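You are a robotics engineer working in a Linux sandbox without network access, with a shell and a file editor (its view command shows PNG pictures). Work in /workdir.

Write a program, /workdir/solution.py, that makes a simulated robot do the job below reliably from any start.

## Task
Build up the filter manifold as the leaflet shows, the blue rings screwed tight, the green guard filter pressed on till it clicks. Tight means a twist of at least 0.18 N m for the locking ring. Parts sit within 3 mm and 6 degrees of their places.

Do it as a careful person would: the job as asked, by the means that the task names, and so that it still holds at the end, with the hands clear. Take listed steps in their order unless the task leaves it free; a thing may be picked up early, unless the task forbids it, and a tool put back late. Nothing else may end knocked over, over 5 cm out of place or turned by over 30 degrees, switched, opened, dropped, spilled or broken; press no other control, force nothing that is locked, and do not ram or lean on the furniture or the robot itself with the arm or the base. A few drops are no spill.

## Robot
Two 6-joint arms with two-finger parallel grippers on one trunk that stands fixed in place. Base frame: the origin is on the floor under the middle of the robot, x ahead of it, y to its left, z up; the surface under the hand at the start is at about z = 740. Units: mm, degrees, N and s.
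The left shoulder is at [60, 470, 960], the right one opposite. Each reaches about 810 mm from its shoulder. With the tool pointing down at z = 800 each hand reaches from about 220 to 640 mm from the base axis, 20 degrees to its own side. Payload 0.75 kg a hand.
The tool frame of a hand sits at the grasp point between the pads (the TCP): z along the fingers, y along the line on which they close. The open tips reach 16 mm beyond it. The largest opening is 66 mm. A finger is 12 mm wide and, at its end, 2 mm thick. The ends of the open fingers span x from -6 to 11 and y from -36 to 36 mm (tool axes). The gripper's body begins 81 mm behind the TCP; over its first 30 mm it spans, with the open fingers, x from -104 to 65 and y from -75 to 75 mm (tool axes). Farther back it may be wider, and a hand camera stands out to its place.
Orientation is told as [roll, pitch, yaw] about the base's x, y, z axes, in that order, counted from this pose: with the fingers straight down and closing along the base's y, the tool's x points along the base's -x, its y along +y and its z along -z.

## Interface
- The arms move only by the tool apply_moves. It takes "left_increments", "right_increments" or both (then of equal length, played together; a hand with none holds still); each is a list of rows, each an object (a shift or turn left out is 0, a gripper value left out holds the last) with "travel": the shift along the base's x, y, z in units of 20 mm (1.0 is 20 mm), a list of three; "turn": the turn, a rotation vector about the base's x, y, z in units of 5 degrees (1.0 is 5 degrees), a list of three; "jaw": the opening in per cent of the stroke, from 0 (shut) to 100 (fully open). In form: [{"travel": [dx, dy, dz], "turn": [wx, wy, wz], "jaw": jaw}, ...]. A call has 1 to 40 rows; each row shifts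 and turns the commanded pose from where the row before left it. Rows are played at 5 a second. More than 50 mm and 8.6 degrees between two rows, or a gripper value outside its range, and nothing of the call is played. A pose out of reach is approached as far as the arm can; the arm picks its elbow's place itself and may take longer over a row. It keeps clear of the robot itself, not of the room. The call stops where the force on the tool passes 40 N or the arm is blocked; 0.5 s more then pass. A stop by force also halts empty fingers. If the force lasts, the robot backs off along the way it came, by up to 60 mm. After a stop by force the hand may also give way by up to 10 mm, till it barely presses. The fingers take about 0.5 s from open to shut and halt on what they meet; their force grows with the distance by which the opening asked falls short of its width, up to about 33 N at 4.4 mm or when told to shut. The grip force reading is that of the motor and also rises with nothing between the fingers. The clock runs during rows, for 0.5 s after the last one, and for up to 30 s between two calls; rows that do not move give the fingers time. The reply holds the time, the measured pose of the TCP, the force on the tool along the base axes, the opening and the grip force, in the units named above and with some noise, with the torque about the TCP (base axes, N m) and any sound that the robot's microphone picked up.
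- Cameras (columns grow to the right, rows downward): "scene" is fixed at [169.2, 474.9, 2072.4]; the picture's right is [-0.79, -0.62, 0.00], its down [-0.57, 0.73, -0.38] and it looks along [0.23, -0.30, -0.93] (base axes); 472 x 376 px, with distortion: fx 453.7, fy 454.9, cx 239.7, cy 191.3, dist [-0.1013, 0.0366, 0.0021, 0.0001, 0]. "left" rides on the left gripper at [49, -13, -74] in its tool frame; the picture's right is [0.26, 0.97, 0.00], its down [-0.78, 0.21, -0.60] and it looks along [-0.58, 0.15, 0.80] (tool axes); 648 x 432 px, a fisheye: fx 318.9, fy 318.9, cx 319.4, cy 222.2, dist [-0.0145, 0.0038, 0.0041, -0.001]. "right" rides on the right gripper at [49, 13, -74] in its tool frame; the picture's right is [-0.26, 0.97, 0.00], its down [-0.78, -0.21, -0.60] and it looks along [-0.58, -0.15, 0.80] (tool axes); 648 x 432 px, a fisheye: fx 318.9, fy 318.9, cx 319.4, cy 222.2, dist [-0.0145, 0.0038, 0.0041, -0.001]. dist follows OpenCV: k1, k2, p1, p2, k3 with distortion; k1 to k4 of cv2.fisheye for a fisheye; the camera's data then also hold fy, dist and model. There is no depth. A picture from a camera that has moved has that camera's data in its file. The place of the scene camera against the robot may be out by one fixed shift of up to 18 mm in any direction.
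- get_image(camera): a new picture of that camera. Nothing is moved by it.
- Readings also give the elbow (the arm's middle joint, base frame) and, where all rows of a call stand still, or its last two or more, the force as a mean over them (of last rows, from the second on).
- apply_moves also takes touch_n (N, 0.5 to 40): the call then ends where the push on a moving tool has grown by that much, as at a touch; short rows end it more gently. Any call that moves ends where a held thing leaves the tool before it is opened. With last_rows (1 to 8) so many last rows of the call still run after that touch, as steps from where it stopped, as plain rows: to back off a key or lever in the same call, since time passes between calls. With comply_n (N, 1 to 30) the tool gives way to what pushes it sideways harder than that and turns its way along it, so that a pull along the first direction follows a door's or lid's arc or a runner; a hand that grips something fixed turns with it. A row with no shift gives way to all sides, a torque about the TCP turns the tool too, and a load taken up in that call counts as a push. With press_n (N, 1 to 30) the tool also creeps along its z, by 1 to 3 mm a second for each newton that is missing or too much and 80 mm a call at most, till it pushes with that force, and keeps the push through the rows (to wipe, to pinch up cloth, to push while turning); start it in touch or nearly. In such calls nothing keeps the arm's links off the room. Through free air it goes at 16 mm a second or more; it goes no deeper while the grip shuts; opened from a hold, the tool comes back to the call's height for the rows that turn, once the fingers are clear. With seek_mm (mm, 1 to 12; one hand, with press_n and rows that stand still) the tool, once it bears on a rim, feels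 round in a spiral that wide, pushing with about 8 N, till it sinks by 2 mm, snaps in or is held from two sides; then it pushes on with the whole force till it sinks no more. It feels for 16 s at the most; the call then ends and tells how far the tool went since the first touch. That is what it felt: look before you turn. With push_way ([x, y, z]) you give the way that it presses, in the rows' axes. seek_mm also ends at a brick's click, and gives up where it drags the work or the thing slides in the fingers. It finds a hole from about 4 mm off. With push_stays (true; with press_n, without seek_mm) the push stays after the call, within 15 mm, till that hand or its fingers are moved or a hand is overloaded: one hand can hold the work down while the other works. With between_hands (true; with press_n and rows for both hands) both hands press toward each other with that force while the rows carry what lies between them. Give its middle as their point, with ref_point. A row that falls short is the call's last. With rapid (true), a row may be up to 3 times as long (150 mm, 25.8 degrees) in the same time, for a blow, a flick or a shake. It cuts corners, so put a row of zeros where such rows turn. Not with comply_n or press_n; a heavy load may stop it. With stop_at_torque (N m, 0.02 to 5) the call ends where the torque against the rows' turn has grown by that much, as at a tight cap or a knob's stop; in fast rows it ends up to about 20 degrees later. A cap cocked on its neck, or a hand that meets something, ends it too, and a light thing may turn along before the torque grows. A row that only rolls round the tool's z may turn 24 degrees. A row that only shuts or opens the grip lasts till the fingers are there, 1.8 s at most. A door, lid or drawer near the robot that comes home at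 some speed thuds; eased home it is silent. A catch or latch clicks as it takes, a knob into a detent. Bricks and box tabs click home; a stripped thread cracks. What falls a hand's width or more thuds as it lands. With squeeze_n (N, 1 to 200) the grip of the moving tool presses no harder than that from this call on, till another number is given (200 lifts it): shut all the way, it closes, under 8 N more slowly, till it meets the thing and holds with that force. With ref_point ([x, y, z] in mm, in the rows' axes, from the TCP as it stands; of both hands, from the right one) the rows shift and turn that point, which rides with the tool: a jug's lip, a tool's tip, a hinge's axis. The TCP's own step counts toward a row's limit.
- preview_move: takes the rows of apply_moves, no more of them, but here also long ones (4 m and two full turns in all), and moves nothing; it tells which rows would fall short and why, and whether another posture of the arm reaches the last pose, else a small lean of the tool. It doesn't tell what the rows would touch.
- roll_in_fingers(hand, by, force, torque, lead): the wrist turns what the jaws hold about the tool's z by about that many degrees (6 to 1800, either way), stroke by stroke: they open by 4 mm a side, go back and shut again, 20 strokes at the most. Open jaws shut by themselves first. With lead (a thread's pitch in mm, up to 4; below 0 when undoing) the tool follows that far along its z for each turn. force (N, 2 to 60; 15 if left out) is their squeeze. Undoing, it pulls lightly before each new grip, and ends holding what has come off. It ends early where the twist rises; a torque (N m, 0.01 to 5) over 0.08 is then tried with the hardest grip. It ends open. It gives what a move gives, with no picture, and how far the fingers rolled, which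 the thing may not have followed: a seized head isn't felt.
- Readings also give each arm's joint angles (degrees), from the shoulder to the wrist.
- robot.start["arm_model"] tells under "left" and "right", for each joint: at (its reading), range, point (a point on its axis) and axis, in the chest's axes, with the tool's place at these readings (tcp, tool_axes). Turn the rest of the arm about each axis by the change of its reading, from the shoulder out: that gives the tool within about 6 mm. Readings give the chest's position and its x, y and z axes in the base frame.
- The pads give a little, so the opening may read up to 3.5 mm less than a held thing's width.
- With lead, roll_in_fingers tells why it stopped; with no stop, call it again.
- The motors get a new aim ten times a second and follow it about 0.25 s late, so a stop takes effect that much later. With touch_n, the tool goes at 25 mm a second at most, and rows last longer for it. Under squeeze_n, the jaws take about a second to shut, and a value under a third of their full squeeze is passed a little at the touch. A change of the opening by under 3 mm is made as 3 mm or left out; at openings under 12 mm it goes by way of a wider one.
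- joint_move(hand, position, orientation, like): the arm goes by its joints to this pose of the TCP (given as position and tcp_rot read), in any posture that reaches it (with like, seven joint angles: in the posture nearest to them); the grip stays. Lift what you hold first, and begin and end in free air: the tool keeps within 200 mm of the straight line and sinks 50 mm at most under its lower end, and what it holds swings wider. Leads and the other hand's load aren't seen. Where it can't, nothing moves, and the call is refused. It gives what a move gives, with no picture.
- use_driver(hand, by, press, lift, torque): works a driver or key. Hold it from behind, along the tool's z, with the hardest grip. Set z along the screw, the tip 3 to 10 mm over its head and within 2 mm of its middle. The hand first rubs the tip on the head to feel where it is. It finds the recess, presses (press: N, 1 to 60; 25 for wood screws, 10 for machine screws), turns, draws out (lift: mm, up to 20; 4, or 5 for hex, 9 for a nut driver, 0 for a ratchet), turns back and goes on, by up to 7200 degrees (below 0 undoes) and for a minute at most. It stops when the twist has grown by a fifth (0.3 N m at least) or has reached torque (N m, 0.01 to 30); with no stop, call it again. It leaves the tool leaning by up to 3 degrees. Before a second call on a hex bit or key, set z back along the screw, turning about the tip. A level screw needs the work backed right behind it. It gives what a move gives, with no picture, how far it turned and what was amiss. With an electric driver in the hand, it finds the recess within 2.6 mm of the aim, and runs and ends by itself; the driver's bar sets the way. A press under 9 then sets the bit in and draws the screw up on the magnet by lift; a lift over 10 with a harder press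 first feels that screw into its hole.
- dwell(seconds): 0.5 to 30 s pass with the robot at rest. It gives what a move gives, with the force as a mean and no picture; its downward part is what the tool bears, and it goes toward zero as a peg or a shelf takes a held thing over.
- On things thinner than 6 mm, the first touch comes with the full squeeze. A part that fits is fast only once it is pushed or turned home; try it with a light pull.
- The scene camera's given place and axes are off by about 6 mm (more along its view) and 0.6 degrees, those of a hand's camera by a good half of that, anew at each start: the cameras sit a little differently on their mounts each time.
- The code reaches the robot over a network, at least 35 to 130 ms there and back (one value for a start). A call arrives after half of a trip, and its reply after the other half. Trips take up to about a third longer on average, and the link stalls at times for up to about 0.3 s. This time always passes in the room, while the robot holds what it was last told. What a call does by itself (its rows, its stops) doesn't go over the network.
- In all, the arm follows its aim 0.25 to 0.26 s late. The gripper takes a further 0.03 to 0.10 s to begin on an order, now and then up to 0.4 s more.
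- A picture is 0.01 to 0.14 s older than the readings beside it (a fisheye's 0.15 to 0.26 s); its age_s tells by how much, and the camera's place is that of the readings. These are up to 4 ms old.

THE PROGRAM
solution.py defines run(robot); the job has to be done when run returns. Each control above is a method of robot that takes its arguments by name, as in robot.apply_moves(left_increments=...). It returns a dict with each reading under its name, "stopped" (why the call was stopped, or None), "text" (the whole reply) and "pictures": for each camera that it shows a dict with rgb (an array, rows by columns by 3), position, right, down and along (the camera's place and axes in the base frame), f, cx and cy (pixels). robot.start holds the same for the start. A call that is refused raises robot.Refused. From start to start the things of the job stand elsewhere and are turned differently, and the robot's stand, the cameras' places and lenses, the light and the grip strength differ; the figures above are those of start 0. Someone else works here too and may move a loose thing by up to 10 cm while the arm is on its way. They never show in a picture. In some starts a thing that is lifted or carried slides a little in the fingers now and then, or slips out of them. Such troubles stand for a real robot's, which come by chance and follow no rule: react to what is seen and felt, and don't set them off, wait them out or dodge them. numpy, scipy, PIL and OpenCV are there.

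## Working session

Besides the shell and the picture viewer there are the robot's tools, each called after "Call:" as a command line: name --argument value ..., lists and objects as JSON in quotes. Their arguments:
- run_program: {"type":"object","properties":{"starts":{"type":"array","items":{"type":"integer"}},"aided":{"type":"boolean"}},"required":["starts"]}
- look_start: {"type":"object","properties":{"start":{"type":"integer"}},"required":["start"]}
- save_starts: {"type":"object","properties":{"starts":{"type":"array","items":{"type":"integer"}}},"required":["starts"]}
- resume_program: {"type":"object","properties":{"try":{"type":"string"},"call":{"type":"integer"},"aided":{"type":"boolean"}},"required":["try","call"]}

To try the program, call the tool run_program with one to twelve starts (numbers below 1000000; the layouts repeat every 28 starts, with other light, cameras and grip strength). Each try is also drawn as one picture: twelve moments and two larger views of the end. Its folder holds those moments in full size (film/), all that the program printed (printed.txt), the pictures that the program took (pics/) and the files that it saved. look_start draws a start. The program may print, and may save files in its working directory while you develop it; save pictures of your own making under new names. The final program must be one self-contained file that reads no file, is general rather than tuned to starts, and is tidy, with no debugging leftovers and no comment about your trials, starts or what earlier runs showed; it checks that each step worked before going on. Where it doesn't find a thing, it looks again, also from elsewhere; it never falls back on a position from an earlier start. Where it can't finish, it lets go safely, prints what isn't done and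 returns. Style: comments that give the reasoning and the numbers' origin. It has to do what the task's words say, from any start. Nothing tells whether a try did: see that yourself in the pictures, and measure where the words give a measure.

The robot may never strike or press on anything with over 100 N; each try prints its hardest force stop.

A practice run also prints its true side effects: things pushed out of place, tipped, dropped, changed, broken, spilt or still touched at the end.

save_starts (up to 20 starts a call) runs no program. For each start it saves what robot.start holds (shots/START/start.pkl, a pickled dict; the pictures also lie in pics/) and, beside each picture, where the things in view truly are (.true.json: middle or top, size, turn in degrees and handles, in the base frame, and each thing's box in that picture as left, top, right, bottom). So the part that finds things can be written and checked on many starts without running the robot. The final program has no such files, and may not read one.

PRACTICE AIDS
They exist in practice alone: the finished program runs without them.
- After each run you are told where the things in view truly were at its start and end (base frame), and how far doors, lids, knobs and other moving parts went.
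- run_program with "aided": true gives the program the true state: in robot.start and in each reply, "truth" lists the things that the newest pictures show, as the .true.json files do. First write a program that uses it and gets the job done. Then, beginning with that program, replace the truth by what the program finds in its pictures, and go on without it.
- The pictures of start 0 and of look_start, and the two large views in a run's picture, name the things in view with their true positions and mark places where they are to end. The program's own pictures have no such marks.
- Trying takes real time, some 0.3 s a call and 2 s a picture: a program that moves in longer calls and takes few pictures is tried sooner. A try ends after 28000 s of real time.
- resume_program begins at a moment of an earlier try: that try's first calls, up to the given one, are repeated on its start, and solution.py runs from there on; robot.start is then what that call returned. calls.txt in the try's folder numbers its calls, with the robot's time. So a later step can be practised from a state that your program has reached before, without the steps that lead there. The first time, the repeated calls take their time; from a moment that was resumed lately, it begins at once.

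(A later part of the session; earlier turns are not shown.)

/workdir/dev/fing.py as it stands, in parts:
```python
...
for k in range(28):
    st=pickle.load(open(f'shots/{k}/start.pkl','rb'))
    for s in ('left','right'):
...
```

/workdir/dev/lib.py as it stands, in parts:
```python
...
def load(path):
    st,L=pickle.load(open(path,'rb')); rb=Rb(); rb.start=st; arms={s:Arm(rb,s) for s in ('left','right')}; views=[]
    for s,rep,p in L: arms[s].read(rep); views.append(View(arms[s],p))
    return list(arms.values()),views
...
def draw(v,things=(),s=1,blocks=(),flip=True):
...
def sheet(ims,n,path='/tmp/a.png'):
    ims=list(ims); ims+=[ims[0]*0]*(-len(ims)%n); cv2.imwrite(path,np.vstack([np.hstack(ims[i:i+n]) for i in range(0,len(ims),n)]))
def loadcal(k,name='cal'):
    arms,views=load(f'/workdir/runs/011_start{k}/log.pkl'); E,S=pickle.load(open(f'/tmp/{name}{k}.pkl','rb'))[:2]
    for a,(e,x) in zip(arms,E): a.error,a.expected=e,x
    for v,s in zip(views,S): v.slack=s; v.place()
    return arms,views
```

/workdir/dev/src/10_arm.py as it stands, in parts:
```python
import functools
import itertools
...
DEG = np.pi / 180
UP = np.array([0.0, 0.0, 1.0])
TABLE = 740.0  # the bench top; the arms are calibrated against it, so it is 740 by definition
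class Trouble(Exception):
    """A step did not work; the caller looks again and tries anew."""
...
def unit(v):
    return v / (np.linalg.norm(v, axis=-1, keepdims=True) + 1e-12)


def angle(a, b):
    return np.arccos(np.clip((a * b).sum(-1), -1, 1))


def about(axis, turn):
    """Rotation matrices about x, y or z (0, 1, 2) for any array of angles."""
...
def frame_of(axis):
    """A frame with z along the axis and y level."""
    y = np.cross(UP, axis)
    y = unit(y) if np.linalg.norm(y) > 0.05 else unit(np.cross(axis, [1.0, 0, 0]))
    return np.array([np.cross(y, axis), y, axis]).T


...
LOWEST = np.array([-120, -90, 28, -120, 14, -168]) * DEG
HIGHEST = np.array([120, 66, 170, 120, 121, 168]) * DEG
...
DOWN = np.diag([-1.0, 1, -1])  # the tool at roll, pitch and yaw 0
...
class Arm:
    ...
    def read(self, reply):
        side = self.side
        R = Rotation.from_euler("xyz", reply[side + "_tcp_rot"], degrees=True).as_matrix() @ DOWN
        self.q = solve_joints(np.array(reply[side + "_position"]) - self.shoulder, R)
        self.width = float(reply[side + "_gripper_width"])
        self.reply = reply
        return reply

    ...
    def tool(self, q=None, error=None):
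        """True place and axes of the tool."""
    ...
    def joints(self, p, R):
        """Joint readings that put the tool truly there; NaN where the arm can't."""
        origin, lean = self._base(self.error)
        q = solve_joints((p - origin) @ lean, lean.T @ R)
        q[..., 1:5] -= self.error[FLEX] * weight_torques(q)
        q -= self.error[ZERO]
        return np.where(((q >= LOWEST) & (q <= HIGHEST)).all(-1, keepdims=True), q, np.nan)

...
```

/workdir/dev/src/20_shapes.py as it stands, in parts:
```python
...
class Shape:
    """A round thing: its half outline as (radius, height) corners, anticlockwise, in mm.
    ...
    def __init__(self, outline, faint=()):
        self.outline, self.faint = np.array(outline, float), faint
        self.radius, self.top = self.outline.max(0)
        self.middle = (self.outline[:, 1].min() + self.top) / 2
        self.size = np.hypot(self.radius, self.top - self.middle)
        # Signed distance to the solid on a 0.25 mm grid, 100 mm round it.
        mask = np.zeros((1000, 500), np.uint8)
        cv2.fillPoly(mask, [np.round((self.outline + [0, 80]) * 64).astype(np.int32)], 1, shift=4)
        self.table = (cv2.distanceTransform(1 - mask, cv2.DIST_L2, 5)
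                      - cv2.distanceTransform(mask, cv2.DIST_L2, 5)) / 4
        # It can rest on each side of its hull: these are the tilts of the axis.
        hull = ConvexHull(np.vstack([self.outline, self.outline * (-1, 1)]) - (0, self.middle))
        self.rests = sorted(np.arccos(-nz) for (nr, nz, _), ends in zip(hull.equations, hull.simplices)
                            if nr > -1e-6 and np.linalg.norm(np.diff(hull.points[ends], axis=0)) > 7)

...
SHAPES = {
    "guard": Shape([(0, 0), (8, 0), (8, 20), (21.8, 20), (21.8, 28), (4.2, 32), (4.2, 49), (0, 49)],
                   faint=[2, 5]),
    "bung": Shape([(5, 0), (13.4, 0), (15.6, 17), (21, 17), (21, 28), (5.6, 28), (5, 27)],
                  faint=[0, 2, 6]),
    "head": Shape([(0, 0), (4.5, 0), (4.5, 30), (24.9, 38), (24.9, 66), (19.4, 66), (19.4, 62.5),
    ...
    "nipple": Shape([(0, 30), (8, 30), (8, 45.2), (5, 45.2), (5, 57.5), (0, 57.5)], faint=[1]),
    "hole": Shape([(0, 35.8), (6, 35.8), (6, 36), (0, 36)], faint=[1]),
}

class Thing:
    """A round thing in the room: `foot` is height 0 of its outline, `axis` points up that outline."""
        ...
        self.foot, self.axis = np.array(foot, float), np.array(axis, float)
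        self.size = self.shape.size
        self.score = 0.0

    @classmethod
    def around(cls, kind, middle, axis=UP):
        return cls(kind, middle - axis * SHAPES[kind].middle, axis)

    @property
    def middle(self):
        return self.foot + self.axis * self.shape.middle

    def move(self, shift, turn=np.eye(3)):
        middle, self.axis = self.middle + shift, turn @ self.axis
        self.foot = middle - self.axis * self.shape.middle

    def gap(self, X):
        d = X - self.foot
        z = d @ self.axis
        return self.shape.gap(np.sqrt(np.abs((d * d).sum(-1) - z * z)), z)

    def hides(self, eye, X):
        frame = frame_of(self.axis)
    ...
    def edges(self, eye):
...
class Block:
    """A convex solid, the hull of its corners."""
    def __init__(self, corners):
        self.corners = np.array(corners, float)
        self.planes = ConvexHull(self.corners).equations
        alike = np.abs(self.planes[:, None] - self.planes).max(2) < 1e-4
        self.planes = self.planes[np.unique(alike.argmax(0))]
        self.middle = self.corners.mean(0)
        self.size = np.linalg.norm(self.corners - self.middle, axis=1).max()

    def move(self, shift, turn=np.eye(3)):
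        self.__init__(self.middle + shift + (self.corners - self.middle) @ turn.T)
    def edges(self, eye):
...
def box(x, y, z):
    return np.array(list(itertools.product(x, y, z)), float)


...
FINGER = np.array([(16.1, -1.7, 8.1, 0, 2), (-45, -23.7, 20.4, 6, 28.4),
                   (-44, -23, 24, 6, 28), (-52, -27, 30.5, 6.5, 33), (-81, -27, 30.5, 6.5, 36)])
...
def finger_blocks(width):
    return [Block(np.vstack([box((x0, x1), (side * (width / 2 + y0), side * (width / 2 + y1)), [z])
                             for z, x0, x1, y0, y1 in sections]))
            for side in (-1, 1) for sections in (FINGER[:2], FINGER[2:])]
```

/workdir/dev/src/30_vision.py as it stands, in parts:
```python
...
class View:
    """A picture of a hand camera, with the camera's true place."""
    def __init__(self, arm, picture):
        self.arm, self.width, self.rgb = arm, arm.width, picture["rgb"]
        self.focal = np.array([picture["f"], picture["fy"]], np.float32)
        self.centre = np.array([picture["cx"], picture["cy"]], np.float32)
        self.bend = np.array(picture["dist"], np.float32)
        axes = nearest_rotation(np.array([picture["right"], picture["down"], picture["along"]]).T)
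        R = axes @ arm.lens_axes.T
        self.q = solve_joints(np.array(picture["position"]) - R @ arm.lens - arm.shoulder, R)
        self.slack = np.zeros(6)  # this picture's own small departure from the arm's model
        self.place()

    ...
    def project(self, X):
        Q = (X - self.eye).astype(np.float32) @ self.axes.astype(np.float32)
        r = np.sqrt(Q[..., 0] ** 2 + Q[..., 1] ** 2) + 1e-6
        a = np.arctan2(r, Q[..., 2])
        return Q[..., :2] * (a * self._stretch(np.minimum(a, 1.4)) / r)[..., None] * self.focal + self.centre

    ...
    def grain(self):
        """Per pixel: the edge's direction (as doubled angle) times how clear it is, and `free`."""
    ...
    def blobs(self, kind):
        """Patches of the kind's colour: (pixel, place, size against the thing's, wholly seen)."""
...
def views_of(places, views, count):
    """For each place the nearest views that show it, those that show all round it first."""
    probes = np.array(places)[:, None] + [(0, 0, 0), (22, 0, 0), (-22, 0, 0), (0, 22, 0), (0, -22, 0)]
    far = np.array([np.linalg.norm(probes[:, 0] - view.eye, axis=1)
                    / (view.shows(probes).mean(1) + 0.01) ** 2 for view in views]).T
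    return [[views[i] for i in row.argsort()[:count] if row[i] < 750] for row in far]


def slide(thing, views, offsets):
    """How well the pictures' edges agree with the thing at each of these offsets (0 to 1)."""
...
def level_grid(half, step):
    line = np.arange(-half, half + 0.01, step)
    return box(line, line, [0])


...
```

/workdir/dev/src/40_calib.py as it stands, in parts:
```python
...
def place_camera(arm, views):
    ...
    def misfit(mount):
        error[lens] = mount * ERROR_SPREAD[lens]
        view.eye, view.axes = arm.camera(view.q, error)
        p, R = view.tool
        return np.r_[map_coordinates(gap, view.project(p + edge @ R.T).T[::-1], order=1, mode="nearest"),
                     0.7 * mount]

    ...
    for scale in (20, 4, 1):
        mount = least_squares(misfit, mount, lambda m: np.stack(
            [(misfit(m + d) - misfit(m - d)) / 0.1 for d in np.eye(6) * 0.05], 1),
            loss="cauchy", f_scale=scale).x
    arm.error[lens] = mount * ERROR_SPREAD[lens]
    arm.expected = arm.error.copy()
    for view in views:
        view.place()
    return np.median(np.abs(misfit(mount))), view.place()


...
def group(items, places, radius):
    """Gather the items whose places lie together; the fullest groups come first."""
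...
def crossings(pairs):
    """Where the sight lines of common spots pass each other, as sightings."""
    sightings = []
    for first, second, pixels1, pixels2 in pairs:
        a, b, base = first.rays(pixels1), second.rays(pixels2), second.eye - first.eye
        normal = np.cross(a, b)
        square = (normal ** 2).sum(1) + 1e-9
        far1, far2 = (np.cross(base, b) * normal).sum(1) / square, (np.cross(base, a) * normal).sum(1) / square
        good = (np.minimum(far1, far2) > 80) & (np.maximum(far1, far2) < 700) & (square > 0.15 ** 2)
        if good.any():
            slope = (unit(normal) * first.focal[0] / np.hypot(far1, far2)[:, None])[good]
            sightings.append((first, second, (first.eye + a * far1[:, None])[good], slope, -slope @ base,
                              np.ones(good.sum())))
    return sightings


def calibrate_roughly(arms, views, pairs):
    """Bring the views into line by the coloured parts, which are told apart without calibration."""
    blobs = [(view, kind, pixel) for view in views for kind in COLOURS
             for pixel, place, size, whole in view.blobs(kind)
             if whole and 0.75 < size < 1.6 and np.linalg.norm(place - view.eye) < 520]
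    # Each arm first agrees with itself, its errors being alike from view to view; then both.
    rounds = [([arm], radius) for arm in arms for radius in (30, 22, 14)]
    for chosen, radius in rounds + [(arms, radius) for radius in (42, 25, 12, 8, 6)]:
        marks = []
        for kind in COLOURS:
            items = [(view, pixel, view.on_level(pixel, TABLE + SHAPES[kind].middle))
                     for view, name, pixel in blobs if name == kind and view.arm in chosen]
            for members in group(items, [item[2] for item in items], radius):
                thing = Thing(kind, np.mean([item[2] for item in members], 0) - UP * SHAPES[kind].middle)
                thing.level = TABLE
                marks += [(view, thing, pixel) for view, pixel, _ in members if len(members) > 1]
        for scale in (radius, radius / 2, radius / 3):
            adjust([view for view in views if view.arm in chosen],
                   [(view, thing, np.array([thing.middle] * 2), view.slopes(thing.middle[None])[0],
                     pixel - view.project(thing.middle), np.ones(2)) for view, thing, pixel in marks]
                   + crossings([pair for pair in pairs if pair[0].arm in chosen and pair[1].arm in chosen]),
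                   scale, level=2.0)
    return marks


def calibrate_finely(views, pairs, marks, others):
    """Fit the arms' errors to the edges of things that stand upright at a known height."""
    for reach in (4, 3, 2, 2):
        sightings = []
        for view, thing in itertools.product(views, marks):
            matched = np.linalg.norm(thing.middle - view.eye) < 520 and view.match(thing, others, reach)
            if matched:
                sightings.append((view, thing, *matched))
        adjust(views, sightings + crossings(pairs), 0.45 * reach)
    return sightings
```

View /tmp/a.png

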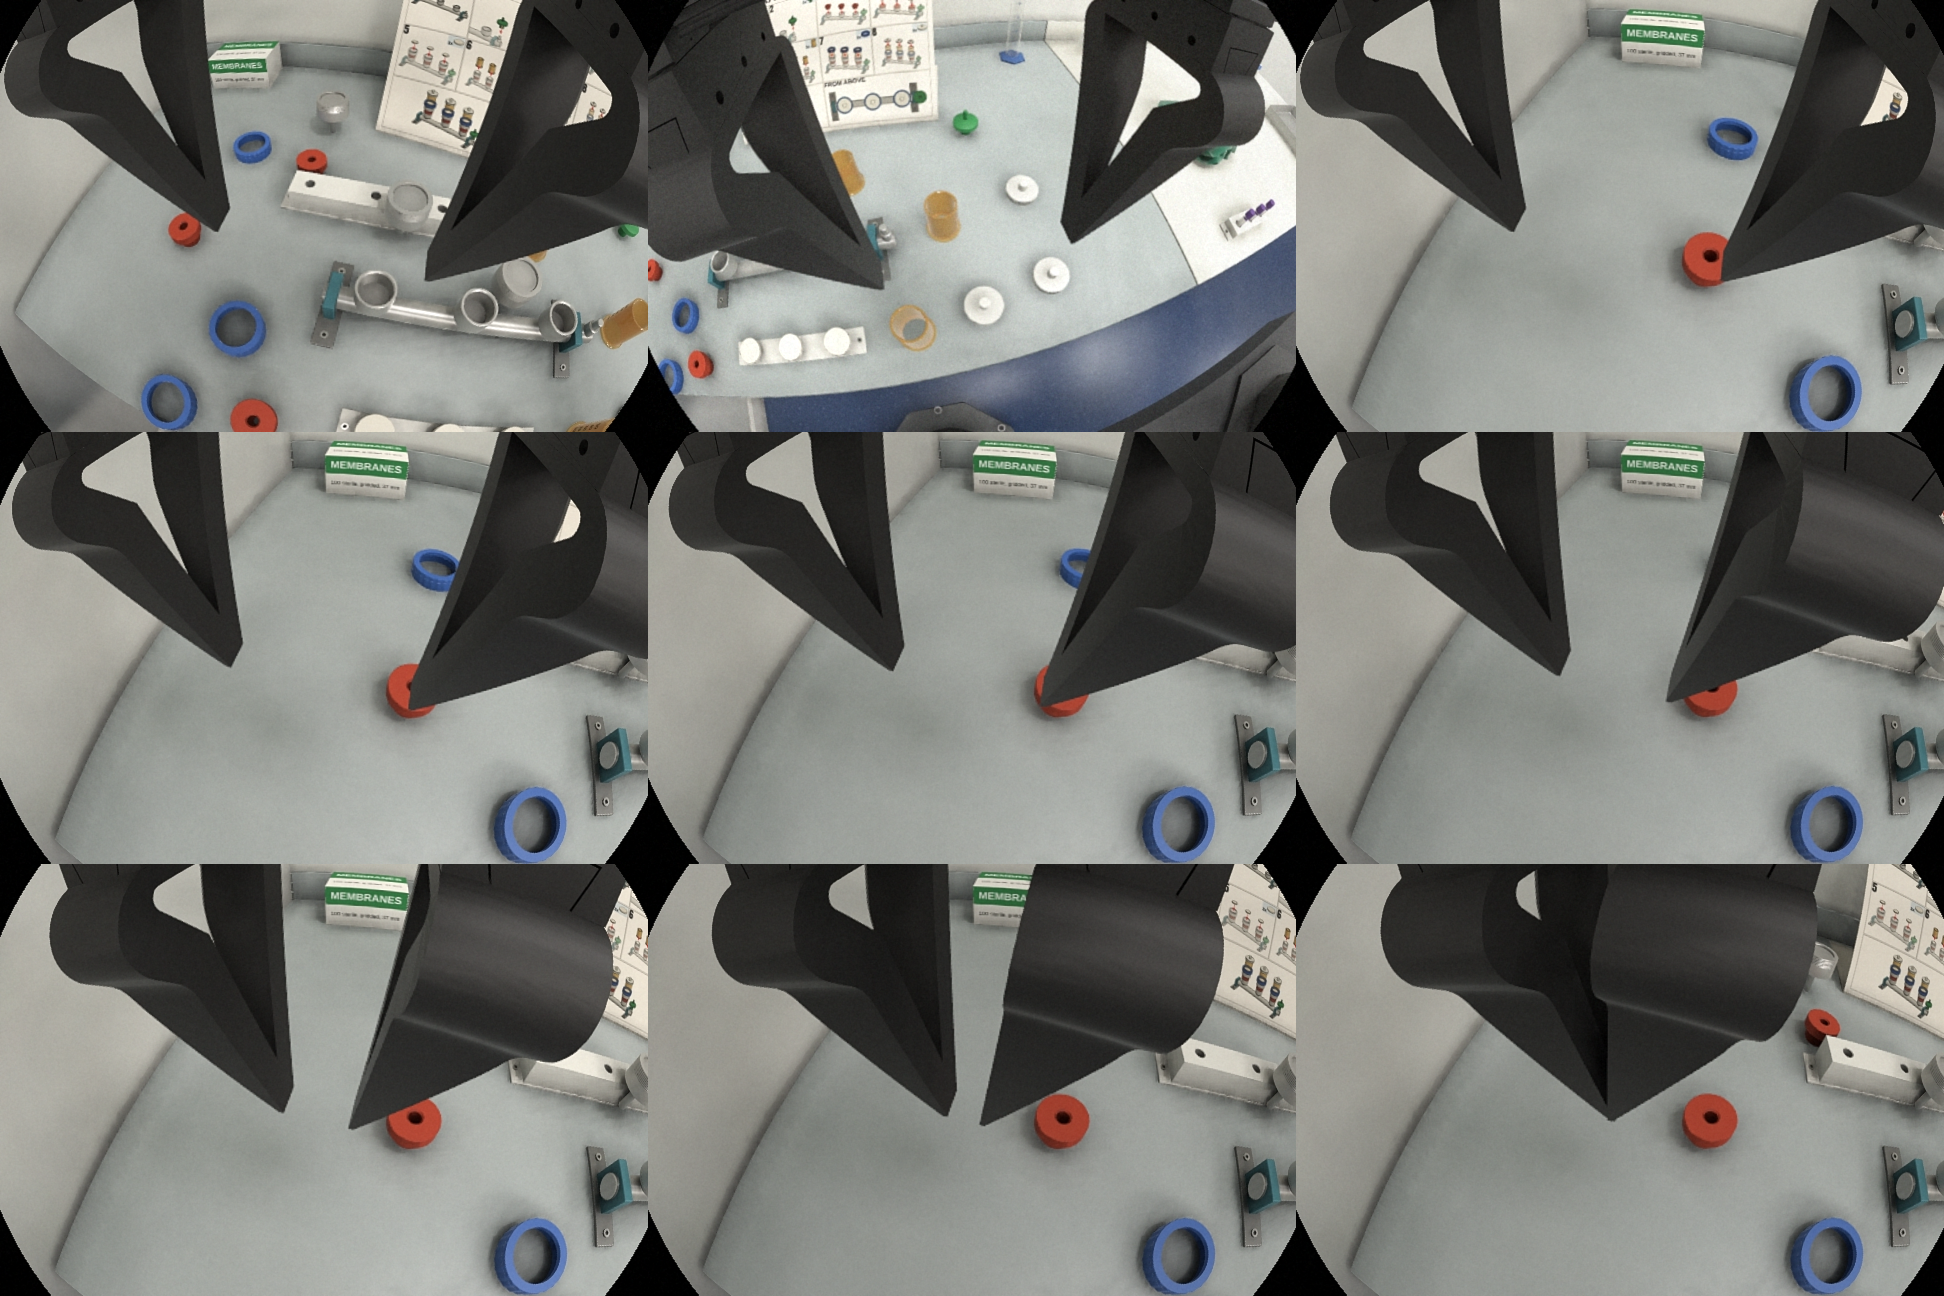

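```bash
cd /workdir; rm -f /tmp/a.png; cat > /tmp/t3.py <<'E'
exec(open('/workdir/dev/lib.py').read())
L=pickle.load(open('runs/008_start0/log.pkl','rb')); L=[l for l in L if len(l)==4 and l[1]=='grip']
arms,views=loadcal(0,'fine'); A,B=arms; ims=[]
BODY=[((-35,35),(-75,75),(-120,-81)),((-112,0),(-28,28),(-150,-81)),((30,70),(-35,35),(-120,-70)),((-40,40),(-40,40),(-230,-120))]
for l in [L[i] for i in (0,1,3,5,8,12)]:
    A.read(l[2]);B.read(l[2]); v=View(B,l[3]['pictures']['right']); p,R=A.tool()
    ims.append(draw(v,[],1,[Block(p+box(*b)@R.T) for b in BODY]+[Block(p+b.corners@R.T) for b in finger_blocks(66)]))
sheet(ims,2)
E
python3 /tmp/t3.py
```

```text
(no output)
```

View /tmp/a.png

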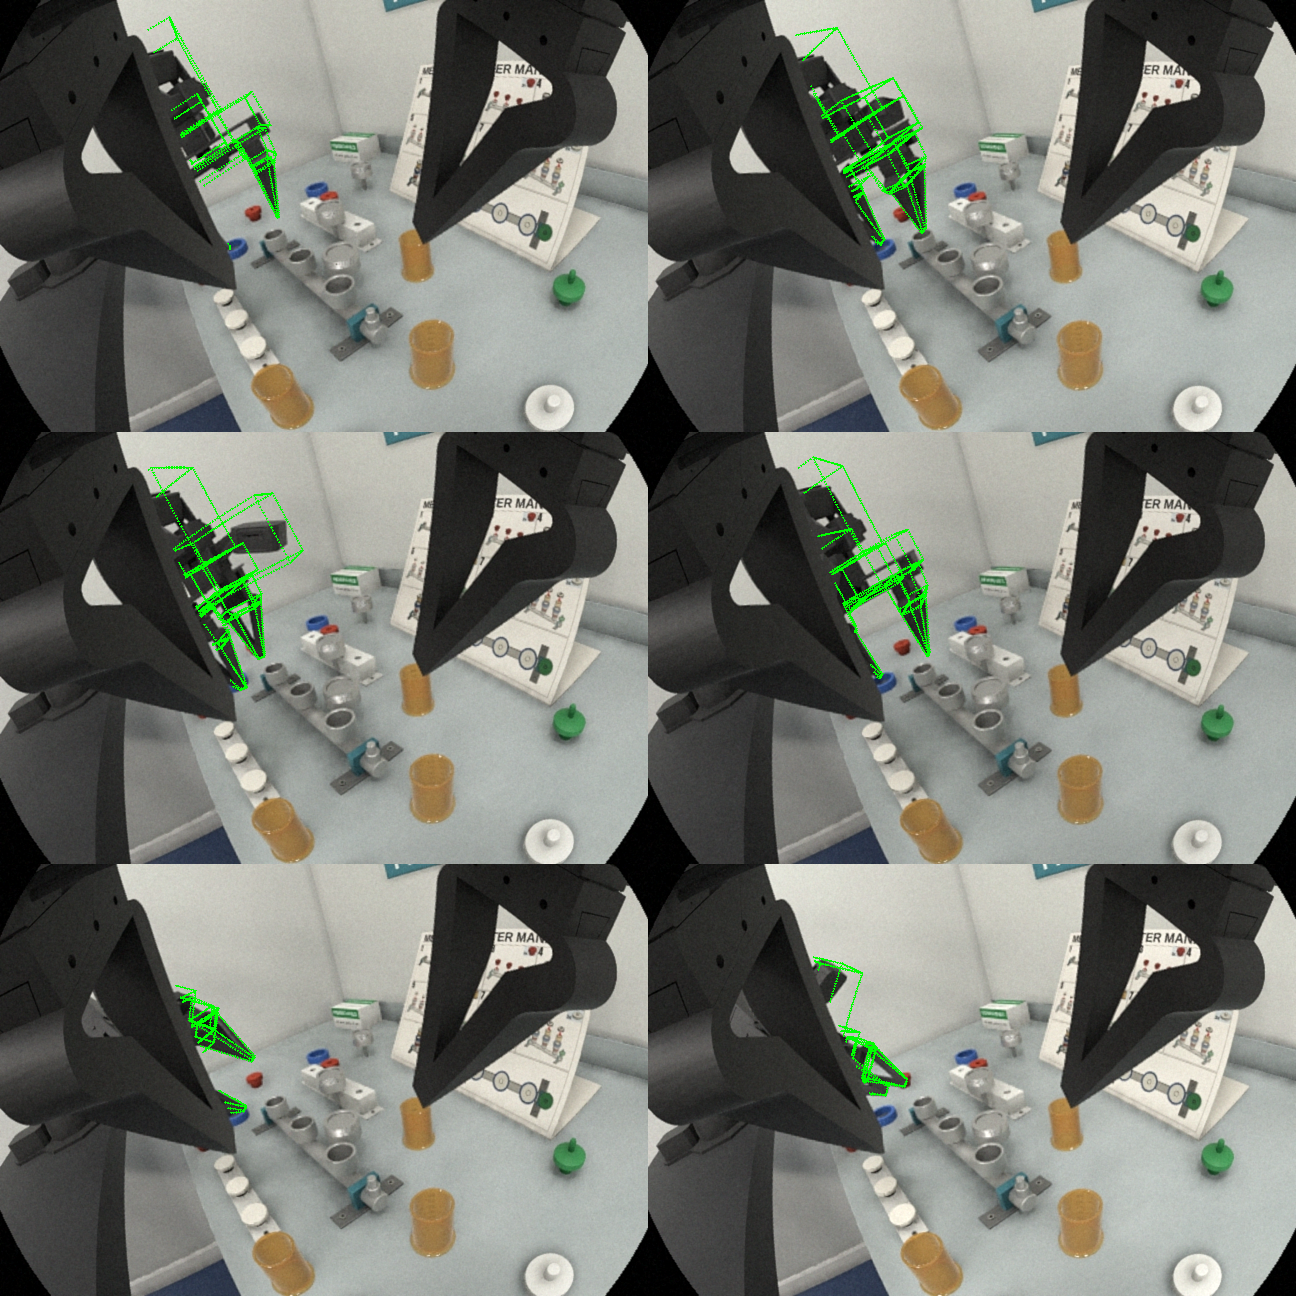

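```bash
cd /workdir; cat > /tmp/t3.py <<'E'
exec(open('/workdir/dev/lib.py').read())
ims=[]
for k in (1,5,7,10):
    st=pickle.load(open(f'shots/{k}/start.pkl','rb')); p=st['pictures']['scene']; im=cv2.resize(p['rgb'][...,::-1],None,fx=1.6,fy=1.6)
    im=(255*(im/255.)**.6).astype(np.uint8)
    R=np.array([p['right'],p['down'],p['along']]); K=np.array([[p['f'],0,p['cx']],[0,p['fy'],p['cy']],[0,0,1]])
    def pr(X):
        Q=(X-p['position'])@R.T; Q=Q[(Q[:,2]>50)&(np.abs(Q[:,:2]/Q[:,2:]).max(1)<.8)]
        if len(Q)==0: return []
        return cv2.projectPoints(Q,np.zeros(3),np.zeros(3),K,np.array(p['dist']))[0][:,0]*1.6
    for b in (Block(box((-200,160),(-590,590),(800,833))),Block(box((-60,-0),(-30,30),(833,1500)))):
        for u in pr(b.edges(np.array(p['position']))[0]): cv2.circle(im,tuple(u.astype(int)),1,(0,255,0),-1)
    ims.append(im)
sheet(ims,2)
E
python3 /tmp/t3.py
```

```text
(no output)
```

View /tmp/a.png

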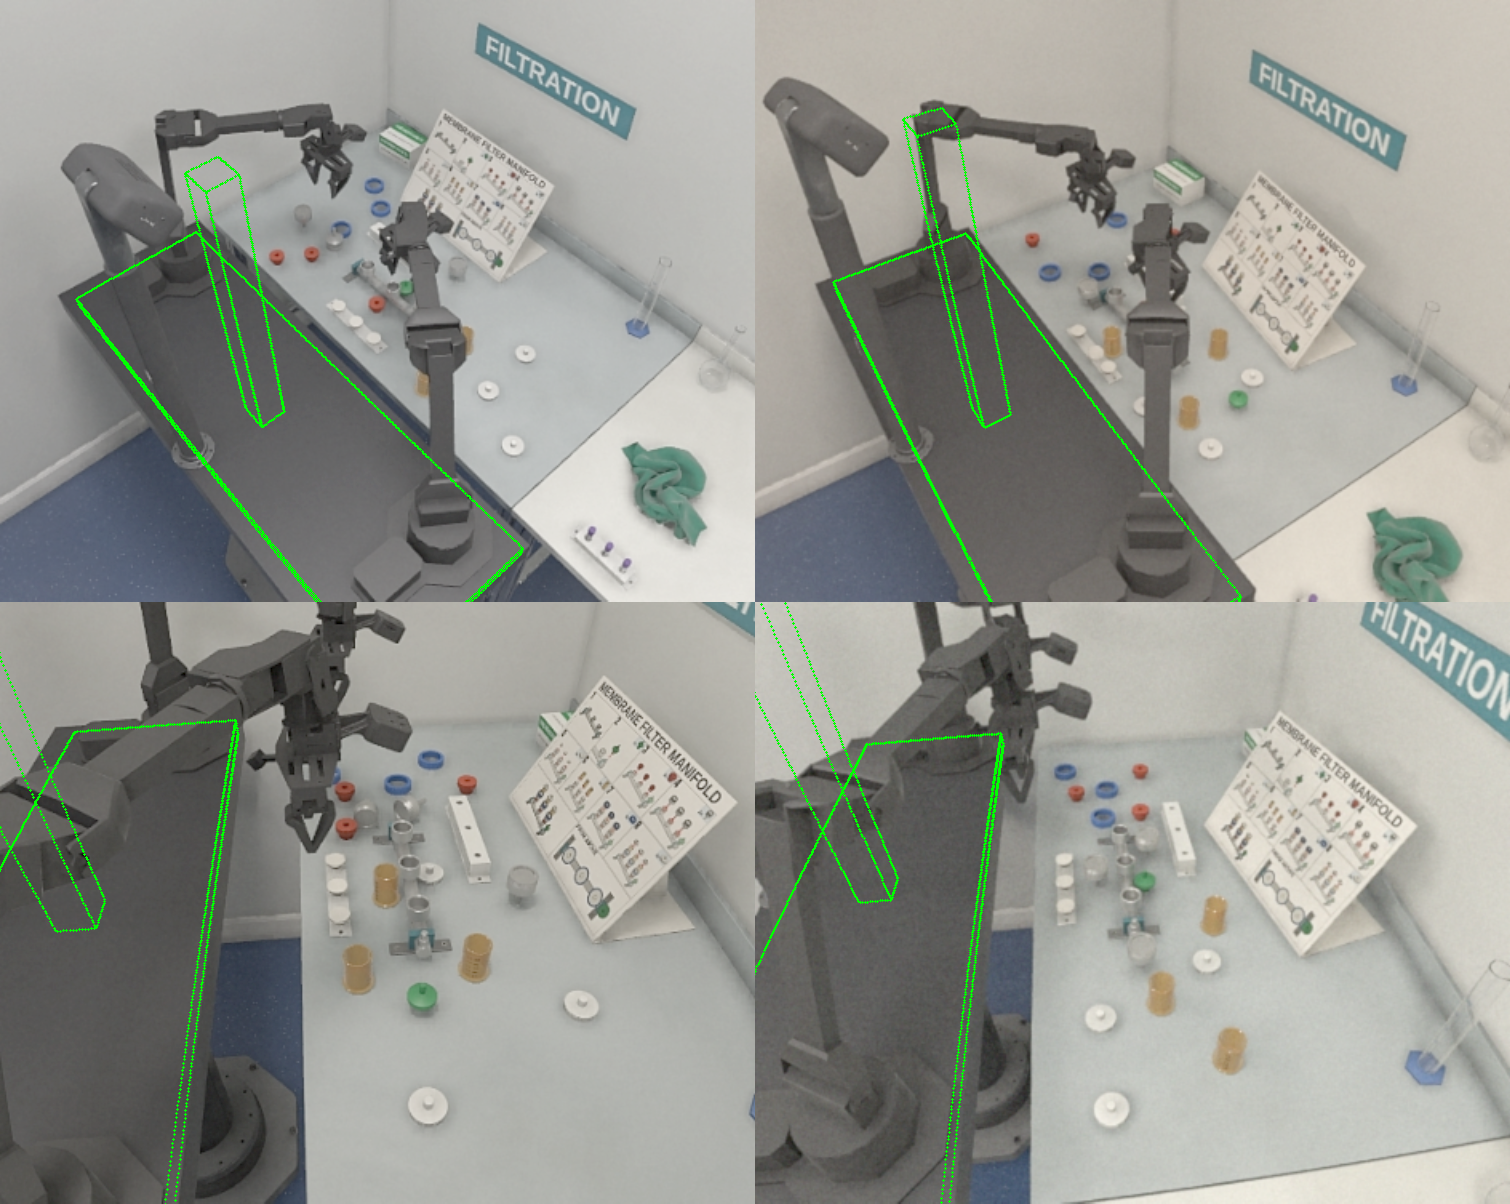

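```bash
cd /workdir; cat > dev/src/45_find.py <<'E'
# ----------------------------------------------------------------------------- finding things

CELL = 45.0
SURE = 0.55  # true things show 0.6 to 0.9 of their edges, chance likenesses 0.5 at most

# The work place as measured in pictures, in mm from the bench under the middle cup: x runs
# away from the robot, y along the manifold away from the nipple.
CUPS, NIPPLE = (-100, 0, 100), -160
BENCH_X, BENCH_Y = (-190, 500), (-600, 600)
FRIT_STAND, POST = -125, 14.0
LEAFLET = 422.0, 307.0


def fixtures(origin, frame):
    """The manifold's body, frit stand and rack, which are screwed down as one set, and the walls."""
    solids = [[(13 * np.cos(a), y, 28 + 13 * np.sin(a)) for a in (np.arange(8) + 0.5) * 45 * DEG
               for y in (-170, 150)],
              box((FRIT_STAND - 18, FRIT_STAND + 18), (-104, 104), (0, 4)),
              box((112, 148), (15, 225), (0, 36)), box((107, 153), (1, 239), (0, 5.7))]
    for y in (-140, 140):
        solids += [box((-50, 50), (y - 12, y + 12), (0, 5)), box((-20, 20), (y - 5, y + 5), (0, 48))]
    for y in (-70, 0, 70):
        solids += [box((FRIT_STAND - 6, FRIT_STAND + 6), (y - 6, y + 6), (0, POST - 0.5))]
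    walls = [box((-900, 600), (BENCH_Y[1], 700), (0, 900)), box((380, 600), (-900, 700), (0, 90)),
             box((BENCH_X[1], 600), (-900, 700), (0, 900))]  # the low one stands for the stores there
    return [[Block(origin + np.array(corners) @ frame.T) for corners in part] for part in (solids, walls)]


def candidates(kind, poses, places, views, keep):
    """The best matches of the kind in these poses (axis, height) round the places."""
    grid, found, best = level_grid(CELL / 2, 3), [], []
    for place, seen_by in zip(places, views_of(places, views, 4) if len(places) else ()):
        for axis, height in poses if seen_by else ():
            thing = Thing.around(kind, np.r_[place[:2], TABLE + height], axis)
            scores = slide(thing, seen_by, grid)
            thing.move(grid[scores.argmax()])
            found.append((scores.max(), thing))
    for _, thing in sorted(found, key=lambda entry: -entry[0]):
        if len(best) < keep and not any(np.linalg.norm(thing.middle - other.middle) < 8
                                        and thing.axis @ other.axis > 0.85 for other in best):
            best.append(thing)
    return best


def busy_cells(cells, views, known):
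    """Those squares of the bench that show edges which no known thing accounts for."""
    grid, edges = level_grid(CELL / 2 + 10, 3), {}
    for view in views:
        edges[view] = (np.linalg.norm(view.grain[..., :2], axis=2) > 0.6).astype(np.uint8)
        for thing in known:
            X = thing.edges(view.eye)[0]
            X = X[unit(X - view.eye) @ view.axes[:, 2] > 0.3]
            if len(X):
                hull = cv2.convexHull(view.project(X).round().astype(np.int32))
                cv2.polylines(cv2.fillConvexPoly(edges[view], hull, 0), [hull], True, 0, 5)
    return [cell for cell, seen_by in zip(cells, views_of(cells, views, 4)) if seen_by and np.median(
        [cv2.remap(edges[view], view.project(cell + grid)[None], None, cv2.INTER_NEAREST).mean()
         for view in seen_by]) > 0.025]


def blob_places(kind, views):
    places = [place for view in views for _, place, size, _ in view.blobs(kind) if 0.4 < size < 2.0]
    return [np.mean(members, 0) for members in group(places, places, 18)]


def clash(a, b):
    """Whether two things would take up the same room."""
    return min(a.gap(b.skin).min(), b.gap(a.skin).min()) < -3.5


def refit(thing, views, others, **options):
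    return fit(thing, views_of([thing.middle], views, 6)[0], others, **options)


def find_manifold(views, cells):
    """The cups and the nipple, from any two cups that stand the right way apart."""
    cups = [cup for cup in candidates("cup", [(UP, SHAPES["cup"].middle)], cells, views, 6)
            if refit(cup, views, (), spread=(10, 10, 2), tilt=0.001) > 0.45]
    best, found = 1.0, None
    for (a, b), (ya, yb) in itertools.product(itertools.permutations(cups, 2),
                                              itertools.combinations(CUPS, 2)):
        way = (b.foot - a.foot) * (1, 1, 0) / (yb - ya)
        if abs(np.linalg.norm(way) - 1) < 0.04:
            origin = np.r_[a.foot[:2], TABLE] - way * ya
            seats = [Thing("cup", origin + way * y) for y in CUPS] + [Thing("nipple", origin + way * NIPPLE)]
            score = sum(slide(seat, views_of([seat.middle], views, 6)[0], level_grid(2, 1)).max()
                        for seat in seats)
            if score > best:
                best, found = score, seats
    return found


def find_leaflet(views, pairs):
    """The leaning card behind the work: the plane of its print, then its edges, then its prop."""
    spots = np.vstack([X[np.abs(offset) < 1] for _, _, X, _, offset, _ in crossings(pairs)])
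    spots = spots[(spots[:, 2] > TABLE + 15) & (spots[:, 2] < TABLE + 300) & (np.abs(spots[:, 1]) < 550)]
    normals = np.array([about(2, yaw) @ about(1, -tilt) @ UP for yaw in np.arange(-40, 41, 2) * DEG
                        for tilt in np.arange(50, 81, 2) * DEG])
    counts = np.array([np.bincount(np.clip(-(spots @ normal) / 6 + 200, 0, 500).astype(int), minlength=501)
                       for normal in normals])
    best, layer = np.unravel_index(counts.argmax(), counts.shape)
    normal, depth = normals[best], (199.5 - layer) * 6
    for _ in range(3):
        on = spots[np.abs(spots @ normal - depth) < 4]
        fitted = np.linalg.svd(on - on.mean(0), full_matrices=False)[2][2]
        normal = fitted * np.sign(fitted @ normal)
        depth = on.mean(0) @ normal
    down, along, _ = frame_of(normal).T
    foot = on.mean(0) + down * (TABLE - on[:, 2].mean()) / down[2]
    face = foot + box((-LEAFLET[1], 0), (-LEAFLET[0] / 2, LEAFLET[0] / 2), (-2, 0)) @ frame_of(normal).T
    shifts = np.arange(-120, 121, 2.0)[:, None] * along
    face += shifts[slide(Block(face), views, shifts).argmax()]
    return Block(np.vstack([face, face * (1, 1, 0) + UP * TABLE]))
E
python3 - <<'E'
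p='/workdir/dev/src/20_shapes.py'; s=open(p).read()
s=s.replace('''        # It can rest on''','''        self.skin = np.array([(r * np.cos(a), r * np.sin(a), z)
                              for one, two in zip(self.outline, np.roll(self.outline, -1, 0))
                              for r, z in np.linspace(one, two, int(np.linalg.norm(two - one) / 12) + 1, False)
                              for a in np.linspace(0, 2 * np.pi, int(r * 0.7) + 1, False)])
        # It can rest on''')
s=s.replace('''    def move(self, shift, turn=np.eye(3)):
        middle, self.axis''','''    @property
    def skin(self):
        """Points all over its surface."""
        return self.foot + self.shape.skin @ frame_of(self.axis).T

    def move(self, shift, turn=np.eye(3)):
        middle, self.axis''')
s=s.replace('''        self.size = np.linalg.norm(self.corners - self.middle, axis=1).max()
''','''        self.size = np.linalg.norm(self.corners - self.middle, axis=1).max()
        self.skin = self.corners
''')
s=s.replace('''    "hole": Shape([(0, 35.8), (6, 35.8), (6, 36), (0, 36)], faint=[1]),
''','')
open(p,'w').write(s)
p='/workdir/dev/src/40_calib.py'; s=open(p).read()
s=s.replace("    return np.median(np.abs(misfit(mount))), view.place()\n","").replace("    return marks\n","").replace("    return sightings\n\n\ndef calibrate_roughly","    return sightings #K\n\n\ndef calibrate_roughly").replace("0.45 * reach)\n    return sightings","0.45 * reach)").replace(" #K","")
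open(p,'w').write(s)
E
cat > dev/src/50_plan.py <<'E'
# ----------------------------------------------------------------------------- planning

PINCH = np.array([3.0, 0, 11])  # the middle between the pads, 5 mm behind the tips (tool frame)
SLANTS = np.arange(-172.5, 181, 7.5) * DEG
TURNS = np.arange(0, 360, 15) * DEG
HOVER = 65.0  # from this far back the hand camera shows a part whole, clear of the fingers

# Where each part is taken: the height of the pinch on its outline, its width there, the
# squeeze (N), and the most that the fingers may slant against its axis when it is fitted.
Grip = collections.namedtuple("Grip", "height width squeeze slant")
GRIPS = {"guard": Grip(24.5, 43.6, 200, 38 * DEG), "bung": Grip(24, 42, 200, 38 * DEG),
         "head": Grip(52, 49.8, 200, 46 * DEG), "frit": Grip(6.5, 35.8, 200, 38 * DEG),
         "funnel": Grip(45, 42.6, 200, 46 * DEG), "ring": Grip(10, 58.2, 200, 46 * DEG),
         "lid": Grip(19, 13.4, 200, 46 * DEG)}

# The gripper's body as seen by the other hand (tool frame): rails, the two cameras, the wrist.
BODY = [((-32, 32), (-75, 75), (-115, -81)), ((-107, -30), (-26, 26), (-140, -85)),
        ((30, 68), (-32, 32), (-110, -70)), ((-38, 38), (-42, 42), (-230, -115))]
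ROBOT = [box((-230, 182), (-600, 600), (760, 835)), box((-40, 135), (395, 545), (835, 990)),
         box((-40, 135), (-545, -395), (835, 990))]


def opening(kind):
    return min(66.0, GRIPS[kind].width + 18)


@functools.lru_cache(None)
def hand_points(width):
    """Points on the hand, and the extra room (mm) that each asks for: more far from the tips."""
    points = []
    for z in (16.1, 10, 3, -5, -14, -24, -34, -44, -52, -66):
        x0, x1, y0, y1 = (np.interp(-z, -FINGER[[0, 1, 3, 4], 0], FINGER[[0, 1, 3, 4], k]) for k in range(1, 5))
        across = np.linspace(x0, x1, int((x1 - x0) / 11) + 2)
        points += [box(across, side * (width / 2 + np.array([y0, y1])), [z]) for side in (-1, 1)]
    for solid in BODY:
        grid = box(*(np.linspace(low, high, int((high - low) / 24) + 2) for low, high in solid))
        points.append(grid[np.isclose(grid[..., None], solid).any((1, 2))])
    points = np.vstack(points)
    return points, np.interp(-points[:, 2], (0, 70), (0, 7))


def room(X, spare, obstacles, most=30.0):
    """The least gap between each set of points (..., n, 3) and the bench or the obstacles."""
    flat = X.reshape(-1, 3)
    gaps, low, high = flat[:, 2] - TABLE + 4, flat.min(0), flat.max(0)  # the bench is well known
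    for obstacle in obstacles:
        skin = obstacle.skin
        near_low, near_high = skin.min(0) - most - 8, skin.max(0) + most + 8
        if (near_low < high).all() and (near_high > low).all():
            near = np.flatnonzero(flat[:, 2] < near_high[2])
            for k in (0, 1):
                near = near[(flat[near, k] > near_low[k]) & (flat[near, k] < near_high[k])]
            gaps[near] = np.minimum(gaps[near], obstacle.gap(flat[near]))
    return np.minimum((gaps.reshape(X.shape[:-1]) - spare).min(-1), most)


def hand_room(p, R, width, obstacles, load=None):
    """The gap round the hand in these poses, with the points of a load (tool frame)."""
    points, spare = hand_points(round(width))
    if load is not None:
        points, spare = np.vstack([points, load]), np.r_[spare, np.zeros(len(load))]
    return room(p[..., None, :] + points @ np.swapaxes(R, -1, -2), spare, obstacles)


def strain(q):
    """How awkward a posture is: near the joints' ends, or far from those of the calibration."""
    margin = np.minimum(q - LOWEST, HIGHEST - q) / DEG
    return ((np.maximum(0, 1 - margin / 14) ** 2).sum(-1) * 2
            + (q[..., 3] / (70 * DEG)) ** 2 + (q[..., 5] / (120 * DEG)) ** 2)


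def pose_costs(arm, p, R, width, obstacles, rise=45.0):
    """What it costs to work in these tool poses; infinite where the hand can't get in and out.

    The open hand comes and goes along its fingers, the laden one from `rise` mm above."""
    back = R[..., 2]
    ways = np.stack([p, p - HOVER * back, p + UP * rise, p - 0.4 * HOVER * back, p + UP * rise / 2])
    costs = strain(arm.joints(ways[:3], np.stack([R] * 3))).max(0)
    good = np.isfinite(costs) & (back[..., 2] < -np.cos(63 * DEG))
    costs[~good] = np.inf
    if good.any():
        gap = hand_room(ways[:, good], R[good], width, obstacles, None).min(0)
        costs[good] += np.where(gap > 0.5, 24 / (gap + 1) ** 1.3, np.inf) + 4 * (1 + back[good][:, 2]) ** 2
    return costs


def grasp_poses(thing, slant=SLANTS[:, None], turn=TURNS):
    """Tool poses that pinch the thing across its axis, slanted against it and turned about it."""
    R = frame_of(thing.axis) @ about(2, turn) @ about(1, -slant) @ DOWN
    return thing.foot + thing.axis * GRIPS[thing.kind].height - R @ PINCH, R


def grasp_costs(arm, thing, obstacles, rise=45.0):
    """Costs by slant and turn."""
    return pose_costs(arm, *grasp_poses(thing), opening(thing.kind), obstacles, rise)


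def route(arm, goal, width, obstacles, load=None):
    """Joint waypoints to the goal: straight if that is clear, else with the shoulder raised between."""
    best, most = None, -np.inf
    ends = np.array([arm.q, goal])
    at_ends = hand_room(*arm.tool(ends), width, obstacles, load)
    for first, second in sorted(itertools.product((0, 7, 14, 24, 36), repeat=2), key=sum):
        way = np.array([ends[0], *(ends - np.outer((first, second), np.eye(6)[1]) * DEG), ends[1]])
        q = np.vstack([np.linspace(a, b, int(np.abs(b - a).max() / (2.5 * DEG)) + 2)
                       for a, b in zip(way, way[1:])])
        p, R = arm.tool(q)
        # The arm cuts corners and trails by up to 20 mm; near the ends there may be less room.
        wanted = np.minimum(22, (at_ends - 1 + 0.15 * np.linalg.norm(p[:, None] - p[[0, -1]], axis=2)).min(1))
        margin = (hand_room(p, R, width, obstacles, load) - wanted).min()
        if margin > most:
            best, most = [b for a, b in zip(way, way[1:]) if np.abs(b - a).max() > 1e-6], margin
        if margin >= 0:
            break
    if most < -12:
        raise Trouble("no clear way for the %s arm" % arm.side)
    return best or [goal]


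def vantage(arm, point, distance, obstacles, shunned=(), load=None):
    """(cost, joints) of the best pose to see the point from, unlike the shunned eyes."""
    R = about(2, TURNS) @ about(1, -np.arange(-15, 50, 10)[:, None] * DEG) @ DOWN
    way = R @ unit(np.array([0, 0, 80.0]) - arm.lens)  # just below the fingertips in the picture
    eye = point - way * distance
    p = eye - R @ arm.lens
    q = arm.joints(p, R)
    costs = np.nan_to_num(strain(q) + 0.4 * np.abs(q - arm.q).sum(-1), nan=np.inf)
    for other in shunned:
        costs += 6 * np.maximum(0, 1 - angle(way, unit(point - other)) / (40 * DEG))
    good = np.isfinite(costs)
    if good.any():
        sight = point - way[good][:, None] * np.arange(45, distance, 8)[:, None]
        costs[good] += (np.where(hand_room(p[good], R[good], 66, obstacles, load) > 18, 0, np.inf)
                        + 0.3 * np.maximum(0, 18 - room(sight, 0, obstacles)))
    best = np.unravel_index(costs.argmin(), costs.shape)
    return costs[best], q[best]
E
sed -i 's/^import functools/import collections\nimport functools/' dev/src/10_arm.py
```

```text
(no output)
```

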